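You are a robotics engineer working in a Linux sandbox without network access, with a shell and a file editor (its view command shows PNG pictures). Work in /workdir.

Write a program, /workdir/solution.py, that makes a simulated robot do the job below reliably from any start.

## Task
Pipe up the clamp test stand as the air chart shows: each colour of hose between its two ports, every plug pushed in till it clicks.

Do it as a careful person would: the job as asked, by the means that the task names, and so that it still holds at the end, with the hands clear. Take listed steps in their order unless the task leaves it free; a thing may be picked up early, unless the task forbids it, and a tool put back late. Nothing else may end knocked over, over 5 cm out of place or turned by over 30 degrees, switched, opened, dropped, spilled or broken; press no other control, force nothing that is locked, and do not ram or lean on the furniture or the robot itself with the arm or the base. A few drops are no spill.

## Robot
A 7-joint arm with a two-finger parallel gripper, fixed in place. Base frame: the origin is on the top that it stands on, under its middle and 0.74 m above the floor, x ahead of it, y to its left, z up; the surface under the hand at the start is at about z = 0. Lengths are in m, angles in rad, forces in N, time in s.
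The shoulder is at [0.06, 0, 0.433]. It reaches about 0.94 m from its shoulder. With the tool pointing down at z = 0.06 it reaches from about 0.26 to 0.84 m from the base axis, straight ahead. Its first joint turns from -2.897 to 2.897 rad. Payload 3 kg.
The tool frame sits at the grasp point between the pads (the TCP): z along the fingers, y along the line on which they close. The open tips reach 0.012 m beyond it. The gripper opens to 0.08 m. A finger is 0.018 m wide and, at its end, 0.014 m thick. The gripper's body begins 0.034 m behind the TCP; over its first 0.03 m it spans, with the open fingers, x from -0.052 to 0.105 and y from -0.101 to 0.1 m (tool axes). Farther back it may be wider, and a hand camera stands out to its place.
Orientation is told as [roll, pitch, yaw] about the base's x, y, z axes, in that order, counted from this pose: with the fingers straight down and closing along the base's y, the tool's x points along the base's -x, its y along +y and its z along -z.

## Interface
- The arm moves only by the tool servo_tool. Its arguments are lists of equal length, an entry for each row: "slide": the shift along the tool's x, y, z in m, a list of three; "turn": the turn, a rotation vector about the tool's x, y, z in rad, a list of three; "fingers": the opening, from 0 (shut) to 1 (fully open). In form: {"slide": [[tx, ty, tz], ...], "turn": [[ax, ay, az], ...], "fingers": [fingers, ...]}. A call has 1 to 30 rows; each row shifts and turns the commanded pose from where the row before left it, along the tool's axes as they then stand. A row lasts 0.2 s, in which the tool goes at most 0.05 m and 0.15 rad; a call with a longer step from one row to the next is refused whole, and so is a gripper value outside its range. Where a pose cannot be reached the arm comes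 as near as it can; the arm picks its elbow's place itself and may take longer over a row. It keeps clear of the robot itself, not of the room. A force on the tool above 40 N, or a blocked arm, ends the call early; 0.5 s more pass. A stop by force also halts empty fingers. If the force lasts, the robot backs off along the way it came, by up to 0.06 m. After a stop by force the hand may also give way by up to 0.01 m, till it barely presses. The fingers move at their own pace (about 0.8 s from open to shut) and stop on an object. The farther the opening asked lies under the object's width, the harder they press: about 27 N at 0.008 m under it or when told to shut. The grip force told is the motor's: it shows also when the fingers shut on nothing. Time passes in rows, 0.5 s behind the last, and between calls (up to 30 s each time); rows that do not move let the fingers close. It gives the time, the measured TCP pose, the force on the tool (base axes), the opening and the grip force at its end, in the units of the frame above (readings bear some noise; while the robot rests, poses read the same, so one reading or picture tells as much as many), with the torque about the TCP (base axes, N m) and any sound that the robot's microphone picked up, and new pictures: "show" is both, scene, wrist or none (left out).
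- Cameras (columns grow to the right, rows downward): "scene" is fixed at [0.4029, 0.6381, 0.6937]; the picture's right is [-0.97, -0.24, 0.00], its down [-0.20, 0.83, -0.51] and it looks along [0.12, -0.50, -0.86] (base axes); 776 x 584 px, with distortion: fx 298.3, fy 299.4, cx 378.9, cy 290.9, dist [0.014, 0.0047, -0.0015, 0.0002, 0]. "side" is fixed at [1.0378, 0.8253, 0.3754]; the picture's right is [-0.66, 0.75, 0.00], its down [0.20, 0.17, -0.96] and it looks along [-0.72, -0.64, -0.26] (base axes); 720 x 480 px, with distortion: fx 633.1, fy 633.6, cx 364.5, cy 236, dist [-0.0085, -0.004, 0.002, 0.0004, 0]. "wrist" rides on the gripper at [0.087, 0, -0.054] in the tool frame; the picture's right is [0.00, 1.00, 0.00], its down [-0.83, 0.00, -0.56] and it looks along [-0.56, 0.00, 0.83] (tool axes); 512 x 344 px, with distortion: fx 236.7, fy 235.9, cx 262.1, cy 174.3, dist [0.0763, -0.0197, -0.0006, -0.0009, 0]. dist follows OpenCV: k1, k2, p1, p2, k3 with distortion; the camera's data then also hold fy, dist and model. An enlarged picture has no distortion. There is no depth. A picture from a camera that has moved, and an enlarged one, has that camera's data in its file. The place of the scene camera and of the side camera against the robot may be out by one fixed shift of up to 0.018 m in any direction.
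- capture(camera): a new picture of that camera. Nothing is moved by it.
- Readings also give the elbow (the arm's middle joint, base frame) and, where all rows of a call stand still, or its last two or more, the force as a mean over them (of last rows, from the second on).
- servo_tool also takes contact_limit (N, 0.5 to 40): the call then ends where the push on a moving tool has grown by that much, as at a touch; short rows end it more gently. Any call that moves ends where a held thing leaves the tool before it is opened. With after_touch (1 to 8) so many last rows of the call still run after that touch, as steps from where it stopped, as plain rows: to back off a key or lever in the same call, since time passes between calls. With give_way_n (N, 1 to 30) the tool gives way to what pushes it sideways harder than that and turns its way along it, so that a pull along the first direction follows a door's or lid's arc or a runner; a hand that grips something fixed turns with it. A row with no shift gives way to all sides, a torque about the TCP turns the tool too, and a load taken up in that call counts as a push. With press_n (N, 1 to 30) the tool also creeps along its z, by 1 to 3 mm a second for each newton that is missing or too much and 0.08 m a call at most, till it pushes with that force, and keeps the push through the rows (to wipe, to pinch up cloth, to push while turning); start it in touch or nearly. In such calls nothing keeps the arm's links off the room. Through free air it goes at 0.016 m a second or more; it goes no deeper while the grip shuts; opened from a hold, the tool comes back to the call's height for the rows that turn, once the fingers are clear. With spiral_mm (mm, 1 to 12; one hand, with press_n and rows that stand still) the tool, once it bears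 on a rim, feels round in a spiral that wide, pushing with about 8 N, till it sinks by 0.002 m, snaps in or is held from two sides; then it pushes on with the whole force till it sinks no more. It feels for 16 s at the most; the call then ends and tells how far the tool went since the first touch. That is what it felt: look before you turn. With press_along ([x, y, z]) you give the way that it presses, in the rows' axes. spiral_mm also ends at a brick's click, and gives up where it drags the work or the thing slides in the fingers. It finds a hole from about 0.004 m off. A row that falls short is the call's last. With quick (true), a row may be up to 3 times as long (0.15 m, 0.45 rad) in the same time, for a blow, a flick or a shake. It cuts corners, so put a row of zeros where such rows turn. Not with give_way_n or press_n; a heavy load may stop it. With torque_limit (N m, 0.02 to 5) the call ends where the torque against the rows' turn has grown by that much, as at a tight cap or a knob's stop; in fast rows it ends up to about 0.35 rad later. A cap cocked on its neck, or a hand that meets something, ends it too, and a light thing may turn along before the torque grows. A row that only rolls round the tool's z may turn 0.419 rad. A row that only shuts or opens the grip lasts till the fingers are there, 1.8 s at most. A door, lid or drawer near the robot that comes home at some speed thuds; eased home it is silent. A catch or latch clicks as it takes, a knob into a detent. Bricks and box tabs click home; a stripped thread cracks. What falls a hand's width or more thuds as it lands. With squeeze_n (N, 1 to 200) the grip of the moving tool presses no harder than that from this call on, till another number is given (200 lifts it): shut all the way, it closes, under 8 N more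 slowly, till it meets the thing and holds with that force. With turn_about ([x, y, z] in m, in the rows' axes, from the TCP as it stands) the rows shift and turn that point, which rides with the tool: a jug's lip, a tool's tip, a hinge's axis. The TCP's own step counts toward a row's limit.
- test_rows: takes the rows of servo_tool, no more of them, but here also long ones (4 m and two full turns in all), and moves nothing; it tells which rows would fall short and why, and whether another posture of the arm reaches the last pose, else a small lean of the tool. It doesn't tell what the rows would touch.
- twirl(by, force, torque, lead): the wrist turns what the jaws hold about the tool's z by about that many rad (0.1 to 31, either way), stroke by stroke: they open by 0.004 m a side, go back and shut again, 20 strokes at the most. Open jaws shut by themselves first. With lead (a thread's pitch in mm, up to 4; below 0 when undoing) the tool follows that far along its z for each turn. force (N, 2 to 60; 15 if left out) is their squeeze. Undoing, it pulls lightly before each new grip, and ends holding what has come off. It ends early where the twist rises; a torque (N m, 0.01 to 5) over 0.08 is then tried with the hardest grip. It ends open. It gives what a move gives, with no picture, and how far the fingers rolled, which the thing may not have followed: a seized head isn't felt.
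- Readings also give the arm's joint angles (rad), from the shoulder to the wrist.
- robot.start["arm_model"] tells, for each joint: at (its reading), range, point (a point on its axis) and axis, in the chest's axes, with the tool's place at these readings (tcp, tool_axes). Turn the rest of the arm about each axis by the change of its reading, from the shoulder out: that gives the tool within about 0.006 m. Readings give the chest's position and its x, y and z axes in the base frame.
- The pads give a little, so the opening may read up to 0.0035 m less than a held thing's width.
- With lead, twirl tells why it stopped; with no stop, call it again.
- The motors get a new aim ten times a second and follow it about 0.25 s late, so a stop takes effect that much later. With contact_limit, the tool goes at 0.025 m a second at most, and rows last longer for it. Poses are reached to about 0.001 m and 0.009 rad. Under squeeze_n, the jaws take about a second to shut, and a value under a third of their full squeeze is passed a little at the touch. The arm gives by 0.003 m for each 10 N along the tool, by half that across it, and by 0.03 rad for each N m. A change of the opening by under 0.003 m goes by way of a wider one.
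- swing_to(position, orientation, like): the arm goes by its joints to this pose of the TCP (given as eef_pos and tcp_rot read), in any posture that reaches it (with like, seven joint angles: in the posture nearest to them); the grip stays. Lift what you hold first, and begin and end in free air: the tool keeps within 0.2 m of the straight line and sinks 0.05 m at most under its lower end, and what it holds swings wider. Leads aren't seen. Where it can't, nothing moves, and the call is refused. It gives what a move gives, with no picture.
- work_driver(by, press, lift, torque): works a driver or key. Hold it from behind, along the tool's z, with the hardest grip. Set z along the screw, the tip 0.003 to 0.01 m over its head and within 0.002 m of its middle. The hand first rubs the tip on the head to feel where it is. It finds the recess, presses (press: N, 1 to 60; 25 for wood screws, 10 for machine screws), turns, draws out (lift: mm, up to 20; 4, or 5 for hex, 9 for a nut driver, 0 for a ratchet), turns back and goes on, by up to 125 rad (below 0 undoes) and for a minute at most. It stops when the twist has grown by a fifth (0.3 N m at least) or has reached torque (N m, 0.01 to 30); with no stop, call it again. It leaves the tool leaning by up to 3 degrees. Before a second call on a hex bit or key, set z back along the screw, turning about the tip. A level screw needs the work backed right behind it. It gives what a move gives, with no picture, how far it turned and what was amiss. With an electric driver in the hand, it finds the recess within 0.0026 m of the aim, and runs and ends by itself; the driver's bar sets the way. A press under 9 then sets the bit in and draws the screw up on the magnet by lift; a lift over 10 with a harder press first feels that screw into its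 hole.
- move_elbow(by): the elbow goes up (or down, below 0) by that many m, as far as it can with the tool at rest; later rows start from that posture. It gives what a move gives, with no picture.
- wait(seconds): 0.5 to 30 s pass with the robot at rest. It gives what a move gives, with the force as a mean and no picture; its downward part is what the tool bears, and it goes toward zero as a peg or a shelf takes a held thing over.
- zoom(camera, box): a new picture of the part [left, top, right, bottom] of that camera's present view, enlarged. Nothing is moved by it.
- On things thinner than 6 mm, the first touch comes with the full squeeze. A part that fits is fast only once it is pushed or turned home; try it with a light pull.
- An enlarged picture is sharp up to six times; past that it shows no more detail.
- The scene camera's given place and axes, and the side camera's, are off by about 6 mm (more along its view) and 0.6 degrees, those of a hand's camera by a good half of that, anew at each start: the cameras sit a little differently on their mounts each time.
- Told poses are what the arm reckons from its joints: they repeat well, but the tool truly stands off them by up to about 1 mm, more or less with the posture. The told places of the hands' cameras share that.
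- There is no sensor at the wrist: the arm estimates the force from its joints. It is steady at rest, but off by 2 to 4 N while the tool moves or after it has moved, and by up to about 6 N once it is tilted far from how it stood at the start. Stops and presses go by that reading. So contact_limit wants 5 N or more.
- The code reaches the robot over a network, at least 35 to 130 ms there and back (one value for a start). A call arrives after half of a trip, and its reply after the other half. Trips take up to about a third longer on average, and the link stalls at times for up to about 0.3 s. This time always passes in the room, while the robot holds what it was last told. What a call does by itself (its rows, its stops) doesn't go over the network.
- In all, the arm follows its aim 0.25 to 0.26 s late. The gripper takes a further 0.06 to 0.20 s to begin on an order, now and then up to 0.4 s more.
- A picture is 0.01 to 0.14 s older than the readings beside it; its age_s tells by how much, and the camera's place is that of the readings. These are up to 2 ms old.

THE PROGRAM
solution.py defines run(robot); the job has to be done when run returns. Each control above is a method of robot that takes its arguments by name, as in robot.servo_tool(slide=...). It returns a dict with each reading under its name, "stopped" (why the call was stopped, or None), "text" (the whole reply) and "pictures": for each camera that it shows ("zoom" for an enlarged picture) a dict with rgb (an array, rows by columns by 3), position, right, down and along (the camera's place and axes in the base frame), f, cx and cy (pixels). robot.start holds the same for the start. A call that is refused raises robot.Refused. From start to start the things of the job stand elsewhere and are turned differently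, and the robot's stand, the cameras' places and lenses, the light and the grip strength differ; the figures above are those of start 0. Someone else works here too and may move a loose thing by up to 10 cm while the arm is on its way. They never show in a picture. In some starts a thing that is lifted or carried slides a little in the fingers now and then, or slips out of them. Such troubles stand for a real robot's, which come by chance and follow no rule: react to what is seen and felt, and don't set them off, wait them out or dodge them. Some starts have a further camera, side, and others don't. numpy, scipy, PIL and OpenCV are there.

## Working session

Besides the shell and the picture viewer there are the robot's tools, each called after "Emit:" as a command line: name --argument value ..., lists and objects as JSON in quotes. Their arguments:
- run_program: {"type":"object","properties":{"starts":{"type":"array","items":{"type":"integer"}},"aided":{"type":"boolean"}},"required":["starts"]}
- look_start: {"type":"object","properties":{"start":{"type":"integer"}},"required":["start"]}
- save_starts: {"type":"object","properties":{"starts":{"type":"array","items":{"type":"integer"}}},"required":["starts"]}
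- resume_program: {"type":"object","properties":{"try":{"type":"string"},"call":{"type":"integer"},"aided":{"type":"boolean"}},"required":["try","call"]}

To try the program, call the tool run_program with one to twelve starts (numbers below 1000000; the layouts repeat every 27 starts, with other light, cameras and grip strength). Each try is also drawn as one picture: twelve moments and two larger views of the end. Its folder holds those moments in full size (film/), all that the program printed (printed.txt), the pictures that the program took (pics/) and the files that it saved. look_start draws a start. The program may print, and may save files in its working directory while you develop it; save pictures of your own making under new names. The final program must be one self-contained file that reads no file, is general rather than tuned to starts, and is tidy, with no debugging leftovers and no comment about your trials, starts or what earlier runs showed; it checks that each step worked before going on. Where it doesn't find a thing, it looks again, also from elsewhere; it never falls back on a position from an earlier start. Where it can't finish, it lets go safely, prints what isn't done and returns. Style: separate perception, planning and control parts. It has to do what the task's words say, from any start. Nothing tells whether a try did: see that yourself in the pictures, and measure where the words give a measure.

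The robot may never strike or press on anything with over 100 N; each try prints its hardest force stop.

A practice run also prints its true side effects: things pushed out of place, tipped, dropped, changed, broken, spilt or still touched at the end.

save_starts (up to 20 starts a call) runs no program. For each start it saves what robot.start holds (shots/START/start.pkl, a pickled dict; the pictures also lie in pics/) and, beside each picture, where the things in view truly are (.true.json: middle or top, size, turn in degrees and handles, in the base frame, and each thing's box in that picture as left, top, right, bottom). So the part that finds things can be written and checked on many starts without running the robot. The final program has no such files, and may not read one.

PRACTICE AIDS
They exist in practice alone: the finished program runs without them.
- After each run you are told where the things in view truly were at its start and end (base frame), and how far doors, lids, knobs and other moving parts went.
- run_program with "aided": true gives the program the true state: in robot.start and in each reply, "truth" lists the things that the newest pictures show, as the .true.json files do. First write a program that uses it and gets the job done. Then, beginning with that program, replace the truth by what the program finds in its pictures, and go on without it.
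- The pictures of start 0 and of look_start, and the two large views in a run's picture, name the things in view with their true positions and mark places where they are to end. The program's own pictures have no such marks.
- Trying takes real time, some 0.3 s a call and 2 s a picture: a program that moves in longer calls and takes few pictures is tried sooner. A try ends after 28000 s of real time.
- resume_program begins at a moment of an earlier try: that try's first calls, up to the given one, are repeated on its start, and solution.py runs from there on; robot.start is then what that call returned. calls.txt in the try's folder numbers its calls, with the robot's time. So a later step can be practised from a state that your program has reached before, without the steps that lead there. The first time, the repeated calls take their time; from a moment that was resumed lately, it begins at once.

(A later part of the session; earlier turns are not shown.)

```bash
cd /workdir && cat src/22_plan.py
```

```text
# ---- room for the hand ------------------------------------------------------

def block_surface(near, far, spacing):
    """Points on the faces of a block of the hand."""
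    nx, ny, nz = (int(abs(size) / spacing) + 2 for size in (far[1] - far[0], far[3] - far[2], far[4] - near[4]))
    grid = np.array([plane_grid(np.linspace(x0, x1, nx), np.linspace(y0, y1, ny), z)
                     for x0, x1, y0, y1, z in np.linspace(near, far, nz)])
    outside = np.ones(grid.shape[:3], bool)
    outside[1:-1, 1:-1, 1:-1] = False
    return grid[outside]


@lru_cache
def finger_shape(opening):
    """All that the fingers sweep as they close from an opening on a plug."""
    finger = block_surface((-0.009, 0.009, 0.006, opening / 2 + 0.014, 0.012),
                           (-0.011, 0.011, 0.006, opening / 2 + 0.029, -0.034), 0.003)
    return cKDTree(np.concatenate([finger, finger * (1, -1, 1)]))


BODY_SHAPE = cKDTree(np.concatenate([block_surface(*block, 0.006) for block in HAND_BLOCKS]))


class Room:
    """What stands and lies in the way of the hand when it handles one hose."""

    def __init__(self, stand, hoses, colour):
        self.stand = stand
        self.filled = set().union(*(hose.ports for hose in hoses.values()))
        self.strands = np.concatenate([hose.points for other, hose in hoses.items() if other != colour])
        plugs = [plug.point(np.array([-0.015, -0.005, 0.005, 0.014]))
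                 for other, hose in hoses.items() if other != colour for plug in hose.plugs]
        self.plugs = np.reshape(plugs, (-1, 3))

    def _gap(self, points, spared):
        tops = [top + UP * 0.036 * (port in self.filled) for port, top in PORTS.items() if port != spared]
        local = self.stand.to_local(points)
        low = points[:, 2] < 0.125
        gaps = (points[:, 2], 0.9 * (local[:, 1] - CHART_FRONT + 0.45 * local[:, 2]),
                box_distance(local[low], (PLATE,) + FITTINGS), post_distance(local[low], tops),
                box_distance(points, ROBOT_MOUNT) - 0.002)
        return min(gap.min(initial=0.03) for gap in gaps)

    def gaps(self, pose, opening, spared=None):
        """How far the fingers, and the rest of the hand, stay from all fixed things."""
        frame = pose.frame
        return np.array([self._gap(frame.to_base(shape.data), spared)
                         for shape in (finger_shape(opening), BODY_SHAPE)])

    def crowding(self, pose, opening):
        """0 with all other hoses and plugs well clear, 1 or more where the hand would touch one."""
        def overlap(shape, points, radius):
            gap = shape.query(pose.frame.to_local(points), distance_upper_bound=0.02)[0].min(initial=1.0)
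            return np.clip((radius + 0.004 - gap) / 0.004, 0, 1.3)

        fingers = finger_shape(opening)
        return (overlap(fingers, self.strands, HOSE_RADIUS) ** 2 + 0.2 * overlap(BODY_SHAPE, self.strands, 0.004)
                + 2 * overlap(fingers, self.plugs, 0.006) ** 2 + 2 * overlap(BODY_SHAPE, self.plugs, 0.005) ** 2)

    def elbow_room(self, place):
        """Distance from a place to the nearest other hose or plug."""
        return np.linalg.norm(np.concatenate([self.strands, self.plugs]) - place, axis=1).min(initial=1.0)

    def raised_clear(self, pose):
        while np.any(self.gaps(pose, PICK_OPENING) < (0.004, 0.008)) and pose.tip[2] < 0.4:
            pose = pose.shifted(UP * 0.005)
        return pose


# ---- choices ----------------------------------------------------------------

PICK_OPENING = 0.026
PINCH_OPENING = 0.018
RELEASE_OPENING = 0.022
GRIP_BEHIND = 0.008         # the hand holds a plug this far behind its middle
LOOK_HEIGHT = 0.04          # from this far over a grasp, the hand looks and goes straight down
SIGHT_HEIGHT = 0.024        # the same over a port
WHOLE_LENGTH = HOSE_LENGTH + 2 * PLUG_HALF      # from one plug's tail to the other's nose
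HANG_DROP, HANG_BACK = 0.402, 0.055             # where the other nose hangs, from a hand with a plug
TETHER = 0.29               # a free plug is dragged along once it is this far from the other's port
CARRY_HEIGHT = 0.24
PINCH_COST = 4.0


@dataclass
class Grasp:
    """A way to take hold: of a plug, or else of the hose, to draw its end out into the open."""
    cost: float
    colour: str
    pose: Pose
    plug: Part = None
    root: np.ndarray = None     # the end of a pinched hose that stays
    tail: float = 0.0           # the length of the end that is moved
    turn: float = 0.0           # the hand's heading against that end's


def shortfall(value, wanted):
    return np.clip(1 - value / wanted, 0, None) ** 2


def tip_drop(lean):
    """How far the fingers' lowest corner is under the grasp point."""
    return 0.012 * np.cos(np.radians(lean)) + 0.009 * abs(np.sin(np.radians(lean)))


def grasp_pose(plug, heading, lean, rise):
    tilt = np.degrees(np.arcsin(plug.axis[2]))
    above = np.cross(plug.axis, heading_vector(heading + 90.0))
    pose = Pose(plug.point(-GRIP_BEHIND) + rise * above, heading, lean + tilt)
    return pose.at_height(max(pose.tip[2], tip_drop(pose.lean) + 0.001))


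def seat_pose(held, port, heading):
    lean = -np.degrees(np.arctan2(held.axis[0], held.axis[2]))
    return Pose(port + UP * SHOULDER - tool_axes(heading, lean) @ held.centre, heading, lean)


def withdrawn(pose, by):
    return pose.shifted(-by * pose.frame.axes[:, 2])


def windings(heading):
    """The values of a heading that the wrist may be wound to."""
    return [value for value in heading % 360 + np.array([0.0, 360.0]) if value < 470]


def lengths_along(points, start):
    """Length of hose from the point nearest to `start` to each of its points."""
    gaps = np.linalg.norm(points[:, None] - points, axis=2)
    links = np.maximum(gaps * (gaps < 0.012), minimum_spanning_tree(gaps).toarray())
    offsets = np.linalg.norm(points - start, axis=1)
    return dijkstra(links, directed=False, indices=offsets.argmin()) + offsets.min()


def cheapest(grasps):
    return min(grasps, key=lambda grasp: grasp.cost, default=None)


class Planner:
    """Chooses grasps, places and ways for the hoses as they were last seen."""

    def __init__(self, kinematics, stand, hoses):
        self.kinematics, self.stand, self.hoses = kinematics, stand, hoses
        self.rooms = {colour: Room(stand, hoses, colour) for colour in COLOURS}

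    def port(self, name):
        return self.stand.to_base(PORTS[name])

    def _reachable(self, grasps, above=LOOK_HEIGHT):
        """The grasps that the arm can take, dearer near its limits."""
        if not grasps:
            return []
        margins = self.kinematics.solve([grasp.pose for grasp in grasps], above)[1]
        return [replace(grasp, cost=grasp.cost + 2 * shortfall(margin, 0.3) + 8 * shortfall(margin, 0.12))
                for grasp, margin in zip(grasps, margins) if margin > 0.02]

    # ---- what to take -------------------------------------------------------

    def plug_grasps(self, colour, plug):
        room, grasps = self.rooms[colour], []
        for heading, skew, lean, rise in itertools.product(
                windings(heading_of(plug.axis)), (0, -12, 12), (45, 41, 37), (0.009, 0.012)):
            pose = grasp_pose(plug, heading + skew, lean, rise)
            fingers, body = room.gaps(pose, PICK_OPENING)
            if fingers > 0.0003 and body > 0.003:
                cost = (2 * room.crowding(pose, PICK_OPENING) + 4 * shortfall(body, 0.009)
                        + 0.07 * abs(skew) + 0.15 * (45 - lean) + 250 * (rise - 0.009))
                grasps.append(Grasp(cost, colour, pose, plug))
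        return self._reachable(grasps)

    def roots(self, colour):
        """Where the hose is fast, or else both of its ends."""
        hose = self.hoses[colour]
        if hose.ports:
            return [self.port(min(hose.ports)) + UP * (SHOULDER + PLUG_HALF)]
        if len(hose.points) == 0:
            return [self.stand.origin]
        end = hose.points[lengths_along(hose.points, hose.points[0]).argmax()]
        return [end, hose.points[lengths_along(hose.points, end).argmax()]]

    def _whole_length(self, hose, lengths):
        """How far it is from a hose's root to its far nose, given the lengths to its points."""
        for plug in hose.plugs:
            gaps = np.linalg.norm(hose.points - plug.point(-PLUG_HALF), axis=1)
            to_nose = lengths[gaps.argmin()] + gaps.min() + 2 * PLUG_HALF
            if to_nose > lengths.max():
                return to_nose
        return max(WHOLE_LENGTH, min(lengths.max(), 0.44) + 0.035)

    def _pinch_pose(self, colour, place, heading, lean):
        """The fingers as far past a place on the hose as they go without touching anything; or None."""
        nearby = np.reshape([plug.point(COLLAR_AT) for plug in self.hoses[colour].plugs], (-1, 3))
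        for floor in (0.0, PLATE[5], place[2] - HOSE_RADIUS):
            tips = np.clip(floor + 0.0013, place[2] - 0.007, place[2] - 0.0006)
            pose = Pose(place, heading, lean).at_height(tips + tip_drop(lean))
            if (np.all(self.rooms[colour].gaps(pose, PINCH_OPENING) > (0.001, 0.005))
                    and np.all(finger_shape(PINCH_OPENING).query(pose.frame.to_local(nearby))[0] > 0.012)):
                return pose
        return None

    def pinches(self, colour):
        """Ways to take the hose itself, the nearer to a free end the better."""
        room, hose, grasps = self.rooms[colour], self.hoses[colour], []
        for root in self.roots(colour) if len(hose.points) else []:
            lengths = lengths_along(hose.points, root)
            tails = self._whole_length(hose, lengths) - lengths
            for k in np.unique(lengths // 0.015, return_index=True)[1]:
                near = np.linalg.norm(hose.points - hose.points[k], axis=1) < 0.012
                way = unit((lengths[near] - lengths[near].mean()) @ hose.points[near] + 1e-12)
                if near.sum() < 5 or abs(way[2]) > 0.8 or not 0.055 < tails[k] < (0.27 if hose.ports else 0.34):
                    continue
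                for turn, lean in itertools.product((-30, 0, 30, 150, 180, 210), (0, 25)):
                    pose = self._pinch_pose(colour, hose.points[near].mean(0),
                                            nearest_turn(heading_of(way) + turn, 275), lean)
                    if pose:
                        cost = (PINCH_COST + 10 * abs(tails[k] - 0.07) + 3 * room.crowding(pose, PINCH_OPENING)
                                + 0.02 * lean + 0.5 * (turn % 180 > 0) + 1.0 * (turn < 90))
                        grasps.append(Grasp(cost, colour, pose, None, root, tails[k], turn))
        return self._reachable(grasps)

    def next_grasp(self, piping, tried):
        """The best grasp to go on with, shunning those `tried` in vain; None if there is none.

        A hose that is begun is finished first, and upper hoses go before lower ones.
        """
        counts = {colour: len(hose.ports) for colour, hose in self.hoses.items()}
        empty = set(PORTS) - self.rooms[COLOURS[0]].filled
        delays = {colour: 0 for colour in COLOURS if counts[colour] == 1}
        for colour in [colour for colour in COLOURS if counts[colour] == 0]:
            delays[colour] = (10 + 2 * sum(counts[other] == 0 for other in self.hoses[colour].under)
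                              + 15 * sum(len(CROWDS.get(port, set()) & empty) for port in piping[colour]))

        def weighed(grasp):
            alike = [other for other in tried
                     if other.colour == grasp.colour and (other.plug is None) == (grasp.plug is None)]
            vain = sum(0.8 + 1.5 * (np.linalg.norm(other.pose.tip - grasp.pose.tip) < 0.025) for other in alike)
            return replace(grasp, cost=grasp.cost + delays[grasp.colour] + vain)

        grasps = [weighed(grasp) for colour in delays for plug in self.hoses[colour].plugs
                  for grasp in self.plug_grasps(colour, plug)]
        for colour in sorted(delays, key=delays.get):
            if not grasps or cheapest(grasps).cost > PINCH_COST + delays[colour]:
                grasps += map(weighed, self.pinches(colour))
        return cheapest(grasps)

    # ---- where to put it ----------------------------------------------------

    def landings(self, colour, anchor, farthest, near):
        """Ways for a plug to lie on the open bench, easy to take, its hose leading to the anchor."""
        room, grasps = self.rooms[colour], []
        for local in plane_grid(np.r_[-0.30:0.36:0.025], np.r_[0.11:0.215:0.0125], PLUG_REST).reshape(-1, 3):
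            place = self.stand.to_base(local)
            slack = farthest - np.linalg.norm((place - anchor)[:2])
            plug = Part(place, heading_vector(heading_of(place - anchor)), UP)
            for heading in windings(heading_of(plug.axis)) if 0 < slack < 0.1 else []:
                pose = grasp_pose(plug, heading, 45, 0.009)
                cost = (3 * shortfall(room.elbow_room(place), 0.045) + 4 * abs(local[1] - 0.16)
                        + 10 * slack + 5 * abs(local[0] - self.stand.to_local(near)[0]))
                grasps.append(Grasp(cost, colour, pose, plug))
        grasps = self._reachable(grasps)
        for skew in (-18, 18) if grasps else ():
            poses = [replace(grasp.pose, heading=grasp.pose.heading + skew).shifted(-0.015 * grasp.plug.axis)
                     for grasp in grasps]
            for grasp, pose, margin in zip(grasps, poses, self.kinematics.solve(poses)[1]):
                grasp.cost += shortfall(max(margin, 0), 0.2) + shortfall(room.gaps(pose, PICK_OPENING)[1], 0.008)
        return grasps

    def seats(self, colour, held, port):
        """The ways to hold the plug home in the port."""
        room, seats = self.rooms[colour], []
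        for seat in self._reachable([Grasp(0.0, colour, seat_pose(held, self.port(port), heading))
                                     for heading in np.r_[40:200:4.0, 340:490:4.0]], SIGHT_HEIGHT):
            poses = [seat.pose.shifted(UP * -0.002)] + [withdrawn(seat.pose, by) for by in (0.015, 0.03, 0.08)]
            gap = min(room.gaps(pose, RELEASE_OPENING, port).min() for pose in poses)
            if gap > 0.002:
                seat.cost += 5 * shortfall(gap, 0.012) + room.crowding(seat.pose, RELEASE_OPENING)
                seats.append(seat)
        return seats

    def first_seat(self, colour, held, port):
        """For a hose's first plug: its seat, where the other lands, and the pose that hangs it there; or None.

        A hose that is bent double is twisted by twice the angle that its bend is swung round,
        so the hand hangs it with the heading that makes up for this.
        """
        options = []
        for seat, landing in itertools.product(self.seats(colour, held, port),
                                               self.landings(colour, self.port(port), TETHER, self.stand.origin)):
            swing = (heading_of(landing.plug.axis) - seat.pose.heading) % 360 - 180
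            heading = seat.pose.heading + 2 * swing
            over = self.aloft(landing.plug.point(PLUG_HALF), heading, HANG_DROP)
            cost = seat.cost + landing.cost + abs(over.heading - heading) / 100 + 3 * shortfall(180 - abs(swing), 60)
            options.append((cost, seat.pose, landing.plug, over.shifted(HANG_BACK * heading_vector(over.heading))))
        return min(options, key=lambda option: option[0])[1:] if options else None

    def second_seat(self, colour, held, port, start):
        """The seat of a hose's second plug, the hand not across the hose nor twisting it much; or None."""
        root = self.roots(colour)[0]
        before = heading_of(start.tip - root)
        after = nearest_turn(heading_of(self.port(port) - root), before)
        seats = self.seats(colour, held, port)
        for seat in seats:
            seat.cost += (abs(seat.pose.heading - start.heading - 2 * (after - before)) / 200
                          + abs(nearest_turn(seat.pose.heading, after) - after) / 300)
        return cheapest(seats).pose if seats else None

    # ---- by which way -------------------------------------------------------

    def aloft(self, place, heading, height):
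        """An easy pose with the fingers down, over the bench before the stand and near a place."""
        local = self.stand.to_local(place)
        tip = self.stand.to_base([local[0], np.clip(local[1], 0.07, 0.21), height])
        shoulder = self.kinematics.points[0]
        span = np.array([0.34 if height < 0.4 else 0.28, 0.68])
        tip[0] = np.clip(tip[0], *(shoulder[0] + np.sqrt(np.maximum(span ** 2 - tip[1] ** 2, 0.01))))
        side = heading_of(tip - shoulder)
        return Pose(tip, np.clip(heading, side + 80, side + 370), 0.0)

    def way_to_port(self, colour, start, seat):
        """Poses by which a hose's second plug is carried; the wrist is wound with the fingers down."""
        way = [start.at_height(0.3)]
        if np.sum(box_distance(self.stand.to_local(self.hoses[colour].points), [UNDER_LEVER]) == 0) > 3:
            way = [start.at_height(0.16)] + [Pose(self.stand.to_base(place), start.heading, 0.0) for place in ROUND_LEVER]
        for share in (0.25, 0.75) if abs(seat.heading - start.heading) > 120 else (0.5,):
            between = start.toward(seat, share)
            way.append(self.aloft(between.tip, between.heading, CARRY_HEIGHT))
        return [tethered(pose, self.roots(colour)[0], 0.31) for pose in way]

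    def way_to_draw_out(self, grasp, landing):
        """Poses by which a pinched hose's end is lifted, hung over the landing place and laid down."""
        begun = bool(self.hoses[grasp.colour].ports)
        height = max(grasp.tail + 0.04, 0.14)
        heading = nearest_turn(landing.pose.heading + grasp.turn, grasp.pose.heading)
        over = self.aloft(landing.plug.point(PLUG_HALF), heading, height)
        low = replace(over, tip=landing.plug.point(PLUG_HALF - grasp.tail) + UP * 0.023)
        lifted = self.aloft(grasp.pose.tip, grasp.pose.heading, max(height, 0.2 * begun))
        way = [grasp.pose.shifted(UP * 0.08), lifted, over, low]
        if begun:
            way[1:] = [tethered(pose, grasp.root, 0.9 * (WHOLE_LENGTH - grasp.tail) - 0.03) for pose in way[1:]]
        return way[:1] + [self.rooms[grasp.colour].raised_clear(pose) for pose in way[1:]]


def tethered(pose, root, reach):
    offset = pose.tip - root
    return replace(pose, tip=root + offset * min(1, reach / np.linalg.norm(offset)))
```

```bash
cd /workdir && cat src/30_arm.py src/32_job.py
```

```text
# =============================================================================
# Control
# =============================================================================

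class Setback(Exception):
    """A step did not work; the job goes on from a new look at the bench."""


class Arm:
    """Moves the hand and takes pictures with its camera."""

    def __init__(self, robot):
        self.robot = robot
        self.reading = robot.start
        self.kinematics = Kinematics(robot.start)
        self.lens = Picture(robot.start["pictures"]["wrist"])
        self.aim = self.measured()
        self.camera_axes = self.aim.axes.T @ self.lens.told.axes
        self.opening = FULL_OPENING
        self.mount = np.zeros(6)
        self.holding = None         # the least width of what is held
        self.clicked = False

    def measured(self):
        turn = Rotation.from_euler("xyz", self.reading["tcp_rot"]).as_matrix()
        return Frame(np.array(self.reading["eef_pos"], float), turn @ TOOL_DOWN)

    @property
    def angles(self):
        return np.array(self.reading["joint angles"])

    @property
    def pose(self):
        return self.kinematics.pose_of(self.aim, self.angles)

    @property
    def force(self):
        return np.array(self.reading["ft_force"])

    def _move(self, control, goal, **arguments):
        """Run a control that takes the tool to a goal; True if it got there."""
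        try:
            self.reading = control(**arguments)
        except self.robot.Refused:
            return False
        heard = [line for line in self.reading["text"].splitlines() if "heard" in line]
        self.clicked |= any(sound in line for line in heard for sound in ("snap", "click"))
        here = self.measured()
        arrived = (not self.reading["stopped"] and np.linalg.norm(here.origin - goal.origin) < 0.012
                   and np.linalg.norm(here.axes - goal.axes) < 0.1)
        self.aim = goal if arrived else here
        if self.holding and self.reading["grip_width"] < self.holding:
            self.holding = None
            raise Setback("it slipped out of the fingers")
        return arrived

    def glide(self, goal, speed=0.1, rest=0, **options):
        """Take the tool straight to a frame; False if something stopped it."""
        shift = goal.origin - self.aim.origin
        turn = Rotation.from_matrix(self.aim.axes.T @ goal.axes).as_rotvec()
        count = int(min(max(np.linalg.norm(shift) / speed / 0.2, np.linalg.norm(turn) / 0.12) + 1, 30 - rest))
        slides = [shift / count @ self.aim.axes @ rotation(turn * k / count) for k in range(count)]
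        still = [[0.0, 0.0, 0.0]] * rest
        return self._move(self.robot.servo_tool, goal, slide=[slide.tolist() for slide in slides] + still,
                          turn=[(turn / count).tolist()] * count + still,
                          fingers=[self.opening / FULL_OPENING] * (count + rest), **options)

    def shift(self, by, **options):
        return self.glide(self.aim.shifted(by), **options)

    def stay(self, rows=1):
        self.glide(self.aim, rest=rows - 1)

    def set_opening(self, width):
        self.opening, self.holding = width, None
        self.stay(2)

    def _swing(self, angles, splits=4):
        """Go to a posture; with a hose in the hand, the robot may take only short swings."""
        places, axes = self.kinematics.forward(angles[None])[:2]
        turn = Rotation.from_matrix(axes[0] @ TOOL_DOWN)
        before = self.reading
        arrived = self._move(self.robot.swing_to, Frame(places[0], turn.as_matrix() @ TOOL_DOWN),
                             position=places[0].tolist(), orientation=turn.as_euler("xyz").tolist(),
                             like=angles.tolist())
        if self.reading is before:
            return splits > 0 and all(self._swing(part, splits - 1) for part in ((self.angles + angles) / 2, angles))
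        if self.reading["stopped"]:
            raise Setback("the arm was stopped on its way")
        return arrived

    def travel(self, pose, above=0.0, via=()):
        """Go to a pose, or that far above it, in its best posture and by way of other poses."""
        (last,), (margin,) = self.kinematics.solve([pose], above)
        goal = pose.shifted(UP * above)
        if margin < 0:
            raise Setback("a pose is out of reach")
        for angles in self.kinematics.route(self.angles, last, [self.pose, *via, goal]):
            self._swing(angles)
        if not self._swing(last):
            raise Setback("the arm found no way")

    def _zoom(self, box):
        reply = self.robot.zoom(camera="wrist", box=[int(edge) for edge in box])
        return Picture(reply["pictures"]["zoom"], self.mount)

    def wide_pictures(self, eye, heading, lean):
        """All that the camera sees past the fingers from there, in six enlarged tiles."""
        self.travel(pose_with_eye(eye, heading, lean))
        self.stay()
        return [self._zoom((x, y, x + 182, y + 123)) for x in (0, 165, 330) for y in (0, 118)]

    def close_picture(self, points, border):
        """An enlarged picture of these points with a border (m) round them."""
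        self.lens.told = Frame(self.aim.to_base(HAND_CAMERA), self.aim.axes @ self.camera_axes)
        self.lens.remount(self.mount)
        pixels = self.lens.project(points)
        size = np.array(self.lens.rgb.shape[1::-1])
        span = np.ptp(pixels, axis=0) + 2 * border * self.lens.scale(np.mean(points, 0))
        span = size * np.clip((span / size).max(), 1 / 6, 0.9)
        corner = np.clip((pixels.min(0) + pixels.max(0) - span) / 2, 0, size - span)
        return self._zoom((*corner, *(corner + span)))


# Places for the camera: (eye, heading, lean), about the searched spot or in the stand's frame.
SEARCH_VIEWS = (((-0.12, 0.0, 0.42), 180, 20), ((0.0, 0.04, 0.42), 270, 32), ((0.16, -0.02, 0.42), 360, 24))
VALVE_VIEWS = (((-0.04, 0.02, 0.22), 180, 15), ((0.06, 0.02, 0.22), 360, 15))
CHART_VIEWS = (((0.0, 0.10, 0.36), 270, 78), ((0.10, 0.06, 0.34), 265, 75), ((-0.08, 0.06, 0.34), 275, 75))
BENCH_VIEWS = (((-0.07, 0.03, 0.52), 270, 22), ((0.11, 0.03, 0.52), 270, 22), ((0.0, 0.21, 0.52), 270, 40))
VIEW_SHIFTS = ((0.0, 0.0, 0.0), (0.05, 0.03, -0.03), (0.02, 0.06, 0.04))

# How firmly a fit keeps to what is known: shifts along, and turns about, the camera's axes.
LYING = (50, 50, 400, 20, 3, 3)
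LOOSELY_HELD = (100, 100, 100, 8, 8, 8)
STILL_HELD = (300, 300, 6000, 200, 8, 30)
FIXED = (300, 600, 2500, 1e4, 1e4, 1e4)

MOST_STEPS = 40


def needed(choice, what):
    if choice is None:
        raise Setback(f"there is no {what}")
    return choice


class Job:
    """Runs the whole job, one grasp at a time, with a new look before each."""

    def __init__(self, robot):
        self.arm = Arm(robot)
        self.stand = self.cast = self.piping = self.finder = self.planner = None
        self.latched = set()        # ports whose plug has clicked in
        self.tried = []             # grasps that brought no plug home since the last one did
        self.held = None            # the plug in the hand, in the tool's frame

    # ---- looking ------------------------------------------------------------

    def find_stand(self):
        arm = self.arm
        for side in (15, 30, 5, 45):
            spot = 0.47 * heading_vector(float(side))
            pictures = [picture for eye, heading, lean in SEARCH_VIEWS
                        for picture in arm.wide_pictures(spot + eye, heading, lean)]
            found = locate_stand(pictures)
            if found:
                break
        else:
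            raise Setback("the test stand was not found")
        self.stand, arm.mount = found
        arm.kinematics.stand = self.stand
        self.cast = colour_cast(pictures, self.stand)
        for eye, heading, lean in VALVE_VIEWS:
            pose = pose_with_eye(self.stand.to_base(eye), heading, lean)
            arm.travel(pose, via=[arm.pose.at_height(CARRY_HEIGHT), pose.at_height(CARRY_HEIGHT)])
            arm.stay()
            pictures.append(arm.close_picture(self.stand.to_base(PORT_TOPS[:5]), 0.02))
        self.stand, arm.mount = locate_stand(pictures) or found
        arm.shift(UP * 0.1)

    def view(self, eye, heading, lean):
        return View(self.arm.wide_pictures(self.stand.to_base(eye), heading, lean), self.cast)

    def find_piping(self):
        for place in CHART_VIEWS:
            self.piping = read_chart(self.view(*place))
            if self.piping:
                self.finder = HoseFinder(self.stand, self.piping)
                return
        raise Setback("the air chart could not be read")

    def survey(self, shift):
        views = [self.view(np.add(eye, shift), *turn) for eye, *turn in BENCH_VIEWS]
        self.latched -= self.finder.open_ports(views)
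        self.planner = Planner(self.arm.kinematics, self.stand, self.finder.find(views, self.latched))

    def plug_fitter(self, plug, border):
        return EdgeFitter(self.arm.close_picture(plug.point(np.array([-PLUG_HALF, PLUG_HALF])), border), plug_edges)

    def examine_lying(self, plug, colour):
        """The exact pose of a plug under the hand."""
        fitter = self.plug_fitter(plug, 0.012)
        plug, quality = fitter.fit(variants(plug, range(-15, 16, 3), (0,), (0, 30)), 0.009, LYING)
        if quality < 0.45 or collar_colour(fitter.picture, plug, self.cast) != colour:
            raise Setback("the plug is not where it was seen")
        return plug

    def examine_held(self, fitter, trust):
        """Measure how the plug sits in the fingers; it counts as moved if that fits better by `trust`."""
        plug = self.held.carried_by(self.arm.aim)
        kept, kept_quality = fitter.fit([plug], 0.001, STILL_HELD)
        moved, quality = fitter.fit(variants(plug, (0,), range(-24, 25, 8), (0, 15, 30, 45)), 0.008, LOOSELY_HELD)
        if max(quality, kept_quality) < 0.4:
            raise Setback("the plug is not properly in the fingers")
        self.held = (moved if quality > kept_quality + trust else kept).within(self.arm.aim)

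    # ---- taking and laying --------------------------------------------------

    def approach(self, pose):
        self.arm.travel(pose, LOOK_HEIGHT, [pose.at_height(max(CARRY_HEIGHT, pose.tip[2] + 0.1))])

    def take_plug(self, grasp):
        arm = self.arm
        arm.set_opening(0.05)
        self.approach(grasp.pose)
        arm.stay()
        plug = self.examine_lying(grasp.plug, grasp.colour)
        exact = cheapest([other for other in self.planner.plug_grasps(grasp.colour, plug)
                          if abs(other.pose.heading - grasp.pose.heading) < 45])
        if exact is None:
            raise Setback("there is no room to take the plug")
        arm.opening = PICK_OPENING
        arm.glide(exact.pose.frame.shifted(UP * 0.02), speed=0.04, rest=1)
        arm.glide(exact.pose.frame, speed=0.02, contact_limit=10)
        if arm.aim.origin[2] > exact.pose.tip[2] + 0.004:
            raise Setback("something is in the way of the fingers")
        arm.set_opening(0.0)
        if not 0.0115 < arm.reading["grip_width"] < 0.0175:
            raise Setback("the fingers did not close on one plug")
        arm.holding = 0.008
        seen = plug.within(arm.aim)
        self.held = Part(seen.centre * (1, 0, 1), unit(seen.axis * (1, 0, 1)), unit(np.cross((0, 1, 0), seen.axis)))
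        arm.shift(UP * 0.07, speed=0.06, rest=1)
        self.examine_held(self.plug_fitter(self.held.carried_by(arm.aim), 0.006), trust=-0.03)

    def take_hose(self, grasp):
        arm = self.arm
        arm.set_opening(PINCH_OPENING)
        self.approach(grasp.pose)
        arm.glide(grasp.pose.frame, speed=0.012, contact_limit=8)
        arm.set_opening(0.0)
        if arm.reading["grip_width"] < 0.001:
            raise Setback("the fingers missed the hose")
        arm.holding = 0.0008

    def find_landing(self, colour, anchor, farthest, near):
        return needed(cheapest(self.planner.landings(colour, anchor, farthest, near)), "place to lay the plug")

    def draw_out(self, grasp):
        """Bring the end of a pinched hose to the open bench, gently, as it may be caught."""
        begun = self.planner.hoses[grasp.colour].ports
        landing = self.find_landing(grasp.colour, grasp.root, 0.31 if begun else 0.39,
                                    self.stand.origin if begun else grasp.pose.tip)
        for pose in self.planner.way_to_draw_out(grasp, landing):
            self.arm.glide(pose.frame, contact_limit=11)
            if np.linalg.norm(self.arm.force) > 12:
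                raise Setback("the hose is caught")

    def lay_out(self, grasp, plug, over):
        """Lift the hose by the held plug, slowly lest it swing, and lay its other plug on the open bench."""
        arm, planner = self.arm, self.planner
        far_end = max(planner.roots(grasp.colour), key=lambda end: np.linalg.norm(end - grasp.pose.tip))
        lifted = planner.aloft(0.2 * arm.pose.tip + 0.8 * far_end, over.heading, 0.34)
        arm.travel(lifted, via=[arm.pose.at_height(max(arm.pose.tip[2], 0.16))])
        for share in (0.0, 0.5, 1.0):
            arm.glide(lifted.toward(over, share).at_height(HANG_DROP + 0.05).frame, speed=0.05)
        arm.glide(over.frame.shifted(UP * 0.015), speed=0.03)
        arm.shift(UP * -0.02, speed=0.005)
        arm.shift(-0.08 * plug.axis - 0.05 * UP, speed=0.04)

    def set_down(self, grasp):
        """Lay the held plug back on the open bench."""
        arm, planner = self.arm, self.planner
        root = max(planner.roots(grasp.colour), key=lambda end: np.linalg.norm(end - grasp.pose.tip))
        pose = self.find_landing(grasp.colour, root, TETHER, self.stand.origin).pose
        between = arm.pose.toward(pose, 0.5)
        arm.travel(pose, LOOK_HEIGHT, [arm.pose.at_height(0.18), planner.aloft(between.tip, between.heading, 0.2),
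                                       pose.at_height(0.16)])
        arm.glide(pose.frame.shifted(UP * 0.004), contact_limit=8)

    def let_go(self):
        """Open the fingers, draw them out backward and raise the hand."""
        arm = self.arm
        self.held = None
        arm.set_opening(min(max(RELEASE_OPENING, arm.reading["grip_width"] + 0.007), FULL_OPENING))
        if arm.pose.lean < -10:
            arm.shift(-0.03 * arm.aim.axes[:, 2], speed=0.04)
            arm.shift(-0.05 * arm.aim.axes[:, 2])
        arm.shift(UP * max(0.3 - arm.aim.origin[2], 0))

    # ---- plugging in --------------------------------------------------------

    def sight(self, port, heading):
        """From a picture of both plug and port, the pose that seats the one in the other."""
        arm = self.arm
        arm.stay()
        top = Part(self.planner.port(port), UP, heading_vector(heading))
        picture = arm.close_picture(np.array([top.point(-0.012), arm.aim.to_base(self.held.point(-PLUG_HALF))]), 0.003)
        self.examine_held(EdgeFitter(picture, plug_edges), trust=0.1)
        seen, quality = EdgeFitter(picture, port_edges).fit([top], 0.003, FIXED)
        return seat_pose(self.held, (seen if quality > 0.35 else top).centre, heading)

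    def enter(self, seat):
        """Lower the plug's stem into the hole; False if it meets the rim."""
        arm = self.arm
        arm.glide(seat.shifted(UP * 0.016), speed=0.02, rest=1)
        arm.glide(seat.shifted(UP * 0.007), speed=0.008, contact_limit=9)
        return arm.measured().origin[2] < seat.origin[2] + 0.0095

    def push_home(self, seat):
        """Push harder step by step, till the plug has clicked and bears on its shoulder."""
        arm = self.arm
        for extra in (0.002, 0.004, 0.006, 0.008, 0.010):
            arm.glide(seat.shifted(UP * -extra), speed=0.008)
            if arm.force[2] > (11 if arm.clicked else 22):
                break
        arm.glide(arm.measured(), speed=0.01)

    def plug_in(self, grasp):
        """Put the held plug into its port: the valve's if the hose's other plug is in already."""
        arm, planner, colour = self.arm, self.planner, grasp.colour
        port = max(set(self.piping[colour]) - self.latched, key=list(PORTS).index)
        if planner.hoses[colour].ports:
            pose = needed(planner.second_seat(colour, self.held, port, arm.pose), f"way to {port}")
            way = planner.way_to_port(colour, arm.pose, pose)
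        else:
            pose, plug, over = needed(planner.first_seat(colour, self.held, port), f"way to {port}")
            self.lay_out(grasp, plug, over)
            way = [planner.aloft(plug.point(-0.11), heading, 0.3) for heading in (over.heading, pose.heading)]
        arm.travel(pose, SIGHT_HEIGHT, way + [pose.at_height(0.2)])
        arm.clicked = False
        # The picture tells least about the distance from the camera, so that is what is varied.
        for nearer in (0.0, 0.0017, -0.0017, 0.0033, -0.0033):
            seat = self.sight(port, pose.heading).shifted(nearer * heading_vector(pose.heading))
            if planner.rooms[colour].gaps(seat, RELEASE_OPENING, port).min() <= 0:
                raise Setback("the plug has turned too far in the fingers")
            if self.enter(seat.frame):
                self.push_home(seat.frame)
            if arm.clicked:
                self.latched.add(port)
                self.tried.clear()
                return
            arm.glide(seat.frame.shifted(UP * SIGHT_HEIGHT), speed=0.02)
        raise Setback(f"the plug did not go into {port}")

    # ---- the whole job ------------------------------------------------------

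    def choose(self):
        """Look the bench over, from other places too if need be; None when all is done."""
        for shift in VIEW_SHIFTS:
            self.arm.set_opening(FULL_OPENING)
            self.survey(shift)
            if len(self.latched) == len(PORTS):
                return None
            grasp = self.planner.next_grasp(self.piping, self.tried)
            if grasp:
                return grasp
        raise Setback("no hose that is still to do can be taken")

    def handle(self, grasp):
        self.tried.append(grasp)
        try:
            if grasp.plug:
                self.take_plug(grasp)
                self.plug_in(grasp)
            else:
                self.take_hose(grasp)
                self.draw_out(grasp)
        except Setback as setback:
            print(f"With the {grasp.colour} hose: {setback}.")
            if grasp.plug and self.arm.holding:
                with suppress(Setback):
                    self.set_down(grasp)
        finally:
            self.let_go()

    def work(self):
        self.find_stand()
        self.find_piping()
        for _ in range(MOST_STEPS):
            grasp = self.choose()
            if grasp is None:
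                return
            self.handle(grasp)


def run(robot):
    job = Job(robot)
    try:
        job.work()
    except Setback as setback:
        print(f"Stopped: {setback}.")
    missing = [port for port in PORTS if port not in job.latched]
    print(f"Not done: no plug in {', '.join(missing)}." if missing else "All ten plugs have clicked in.")
```

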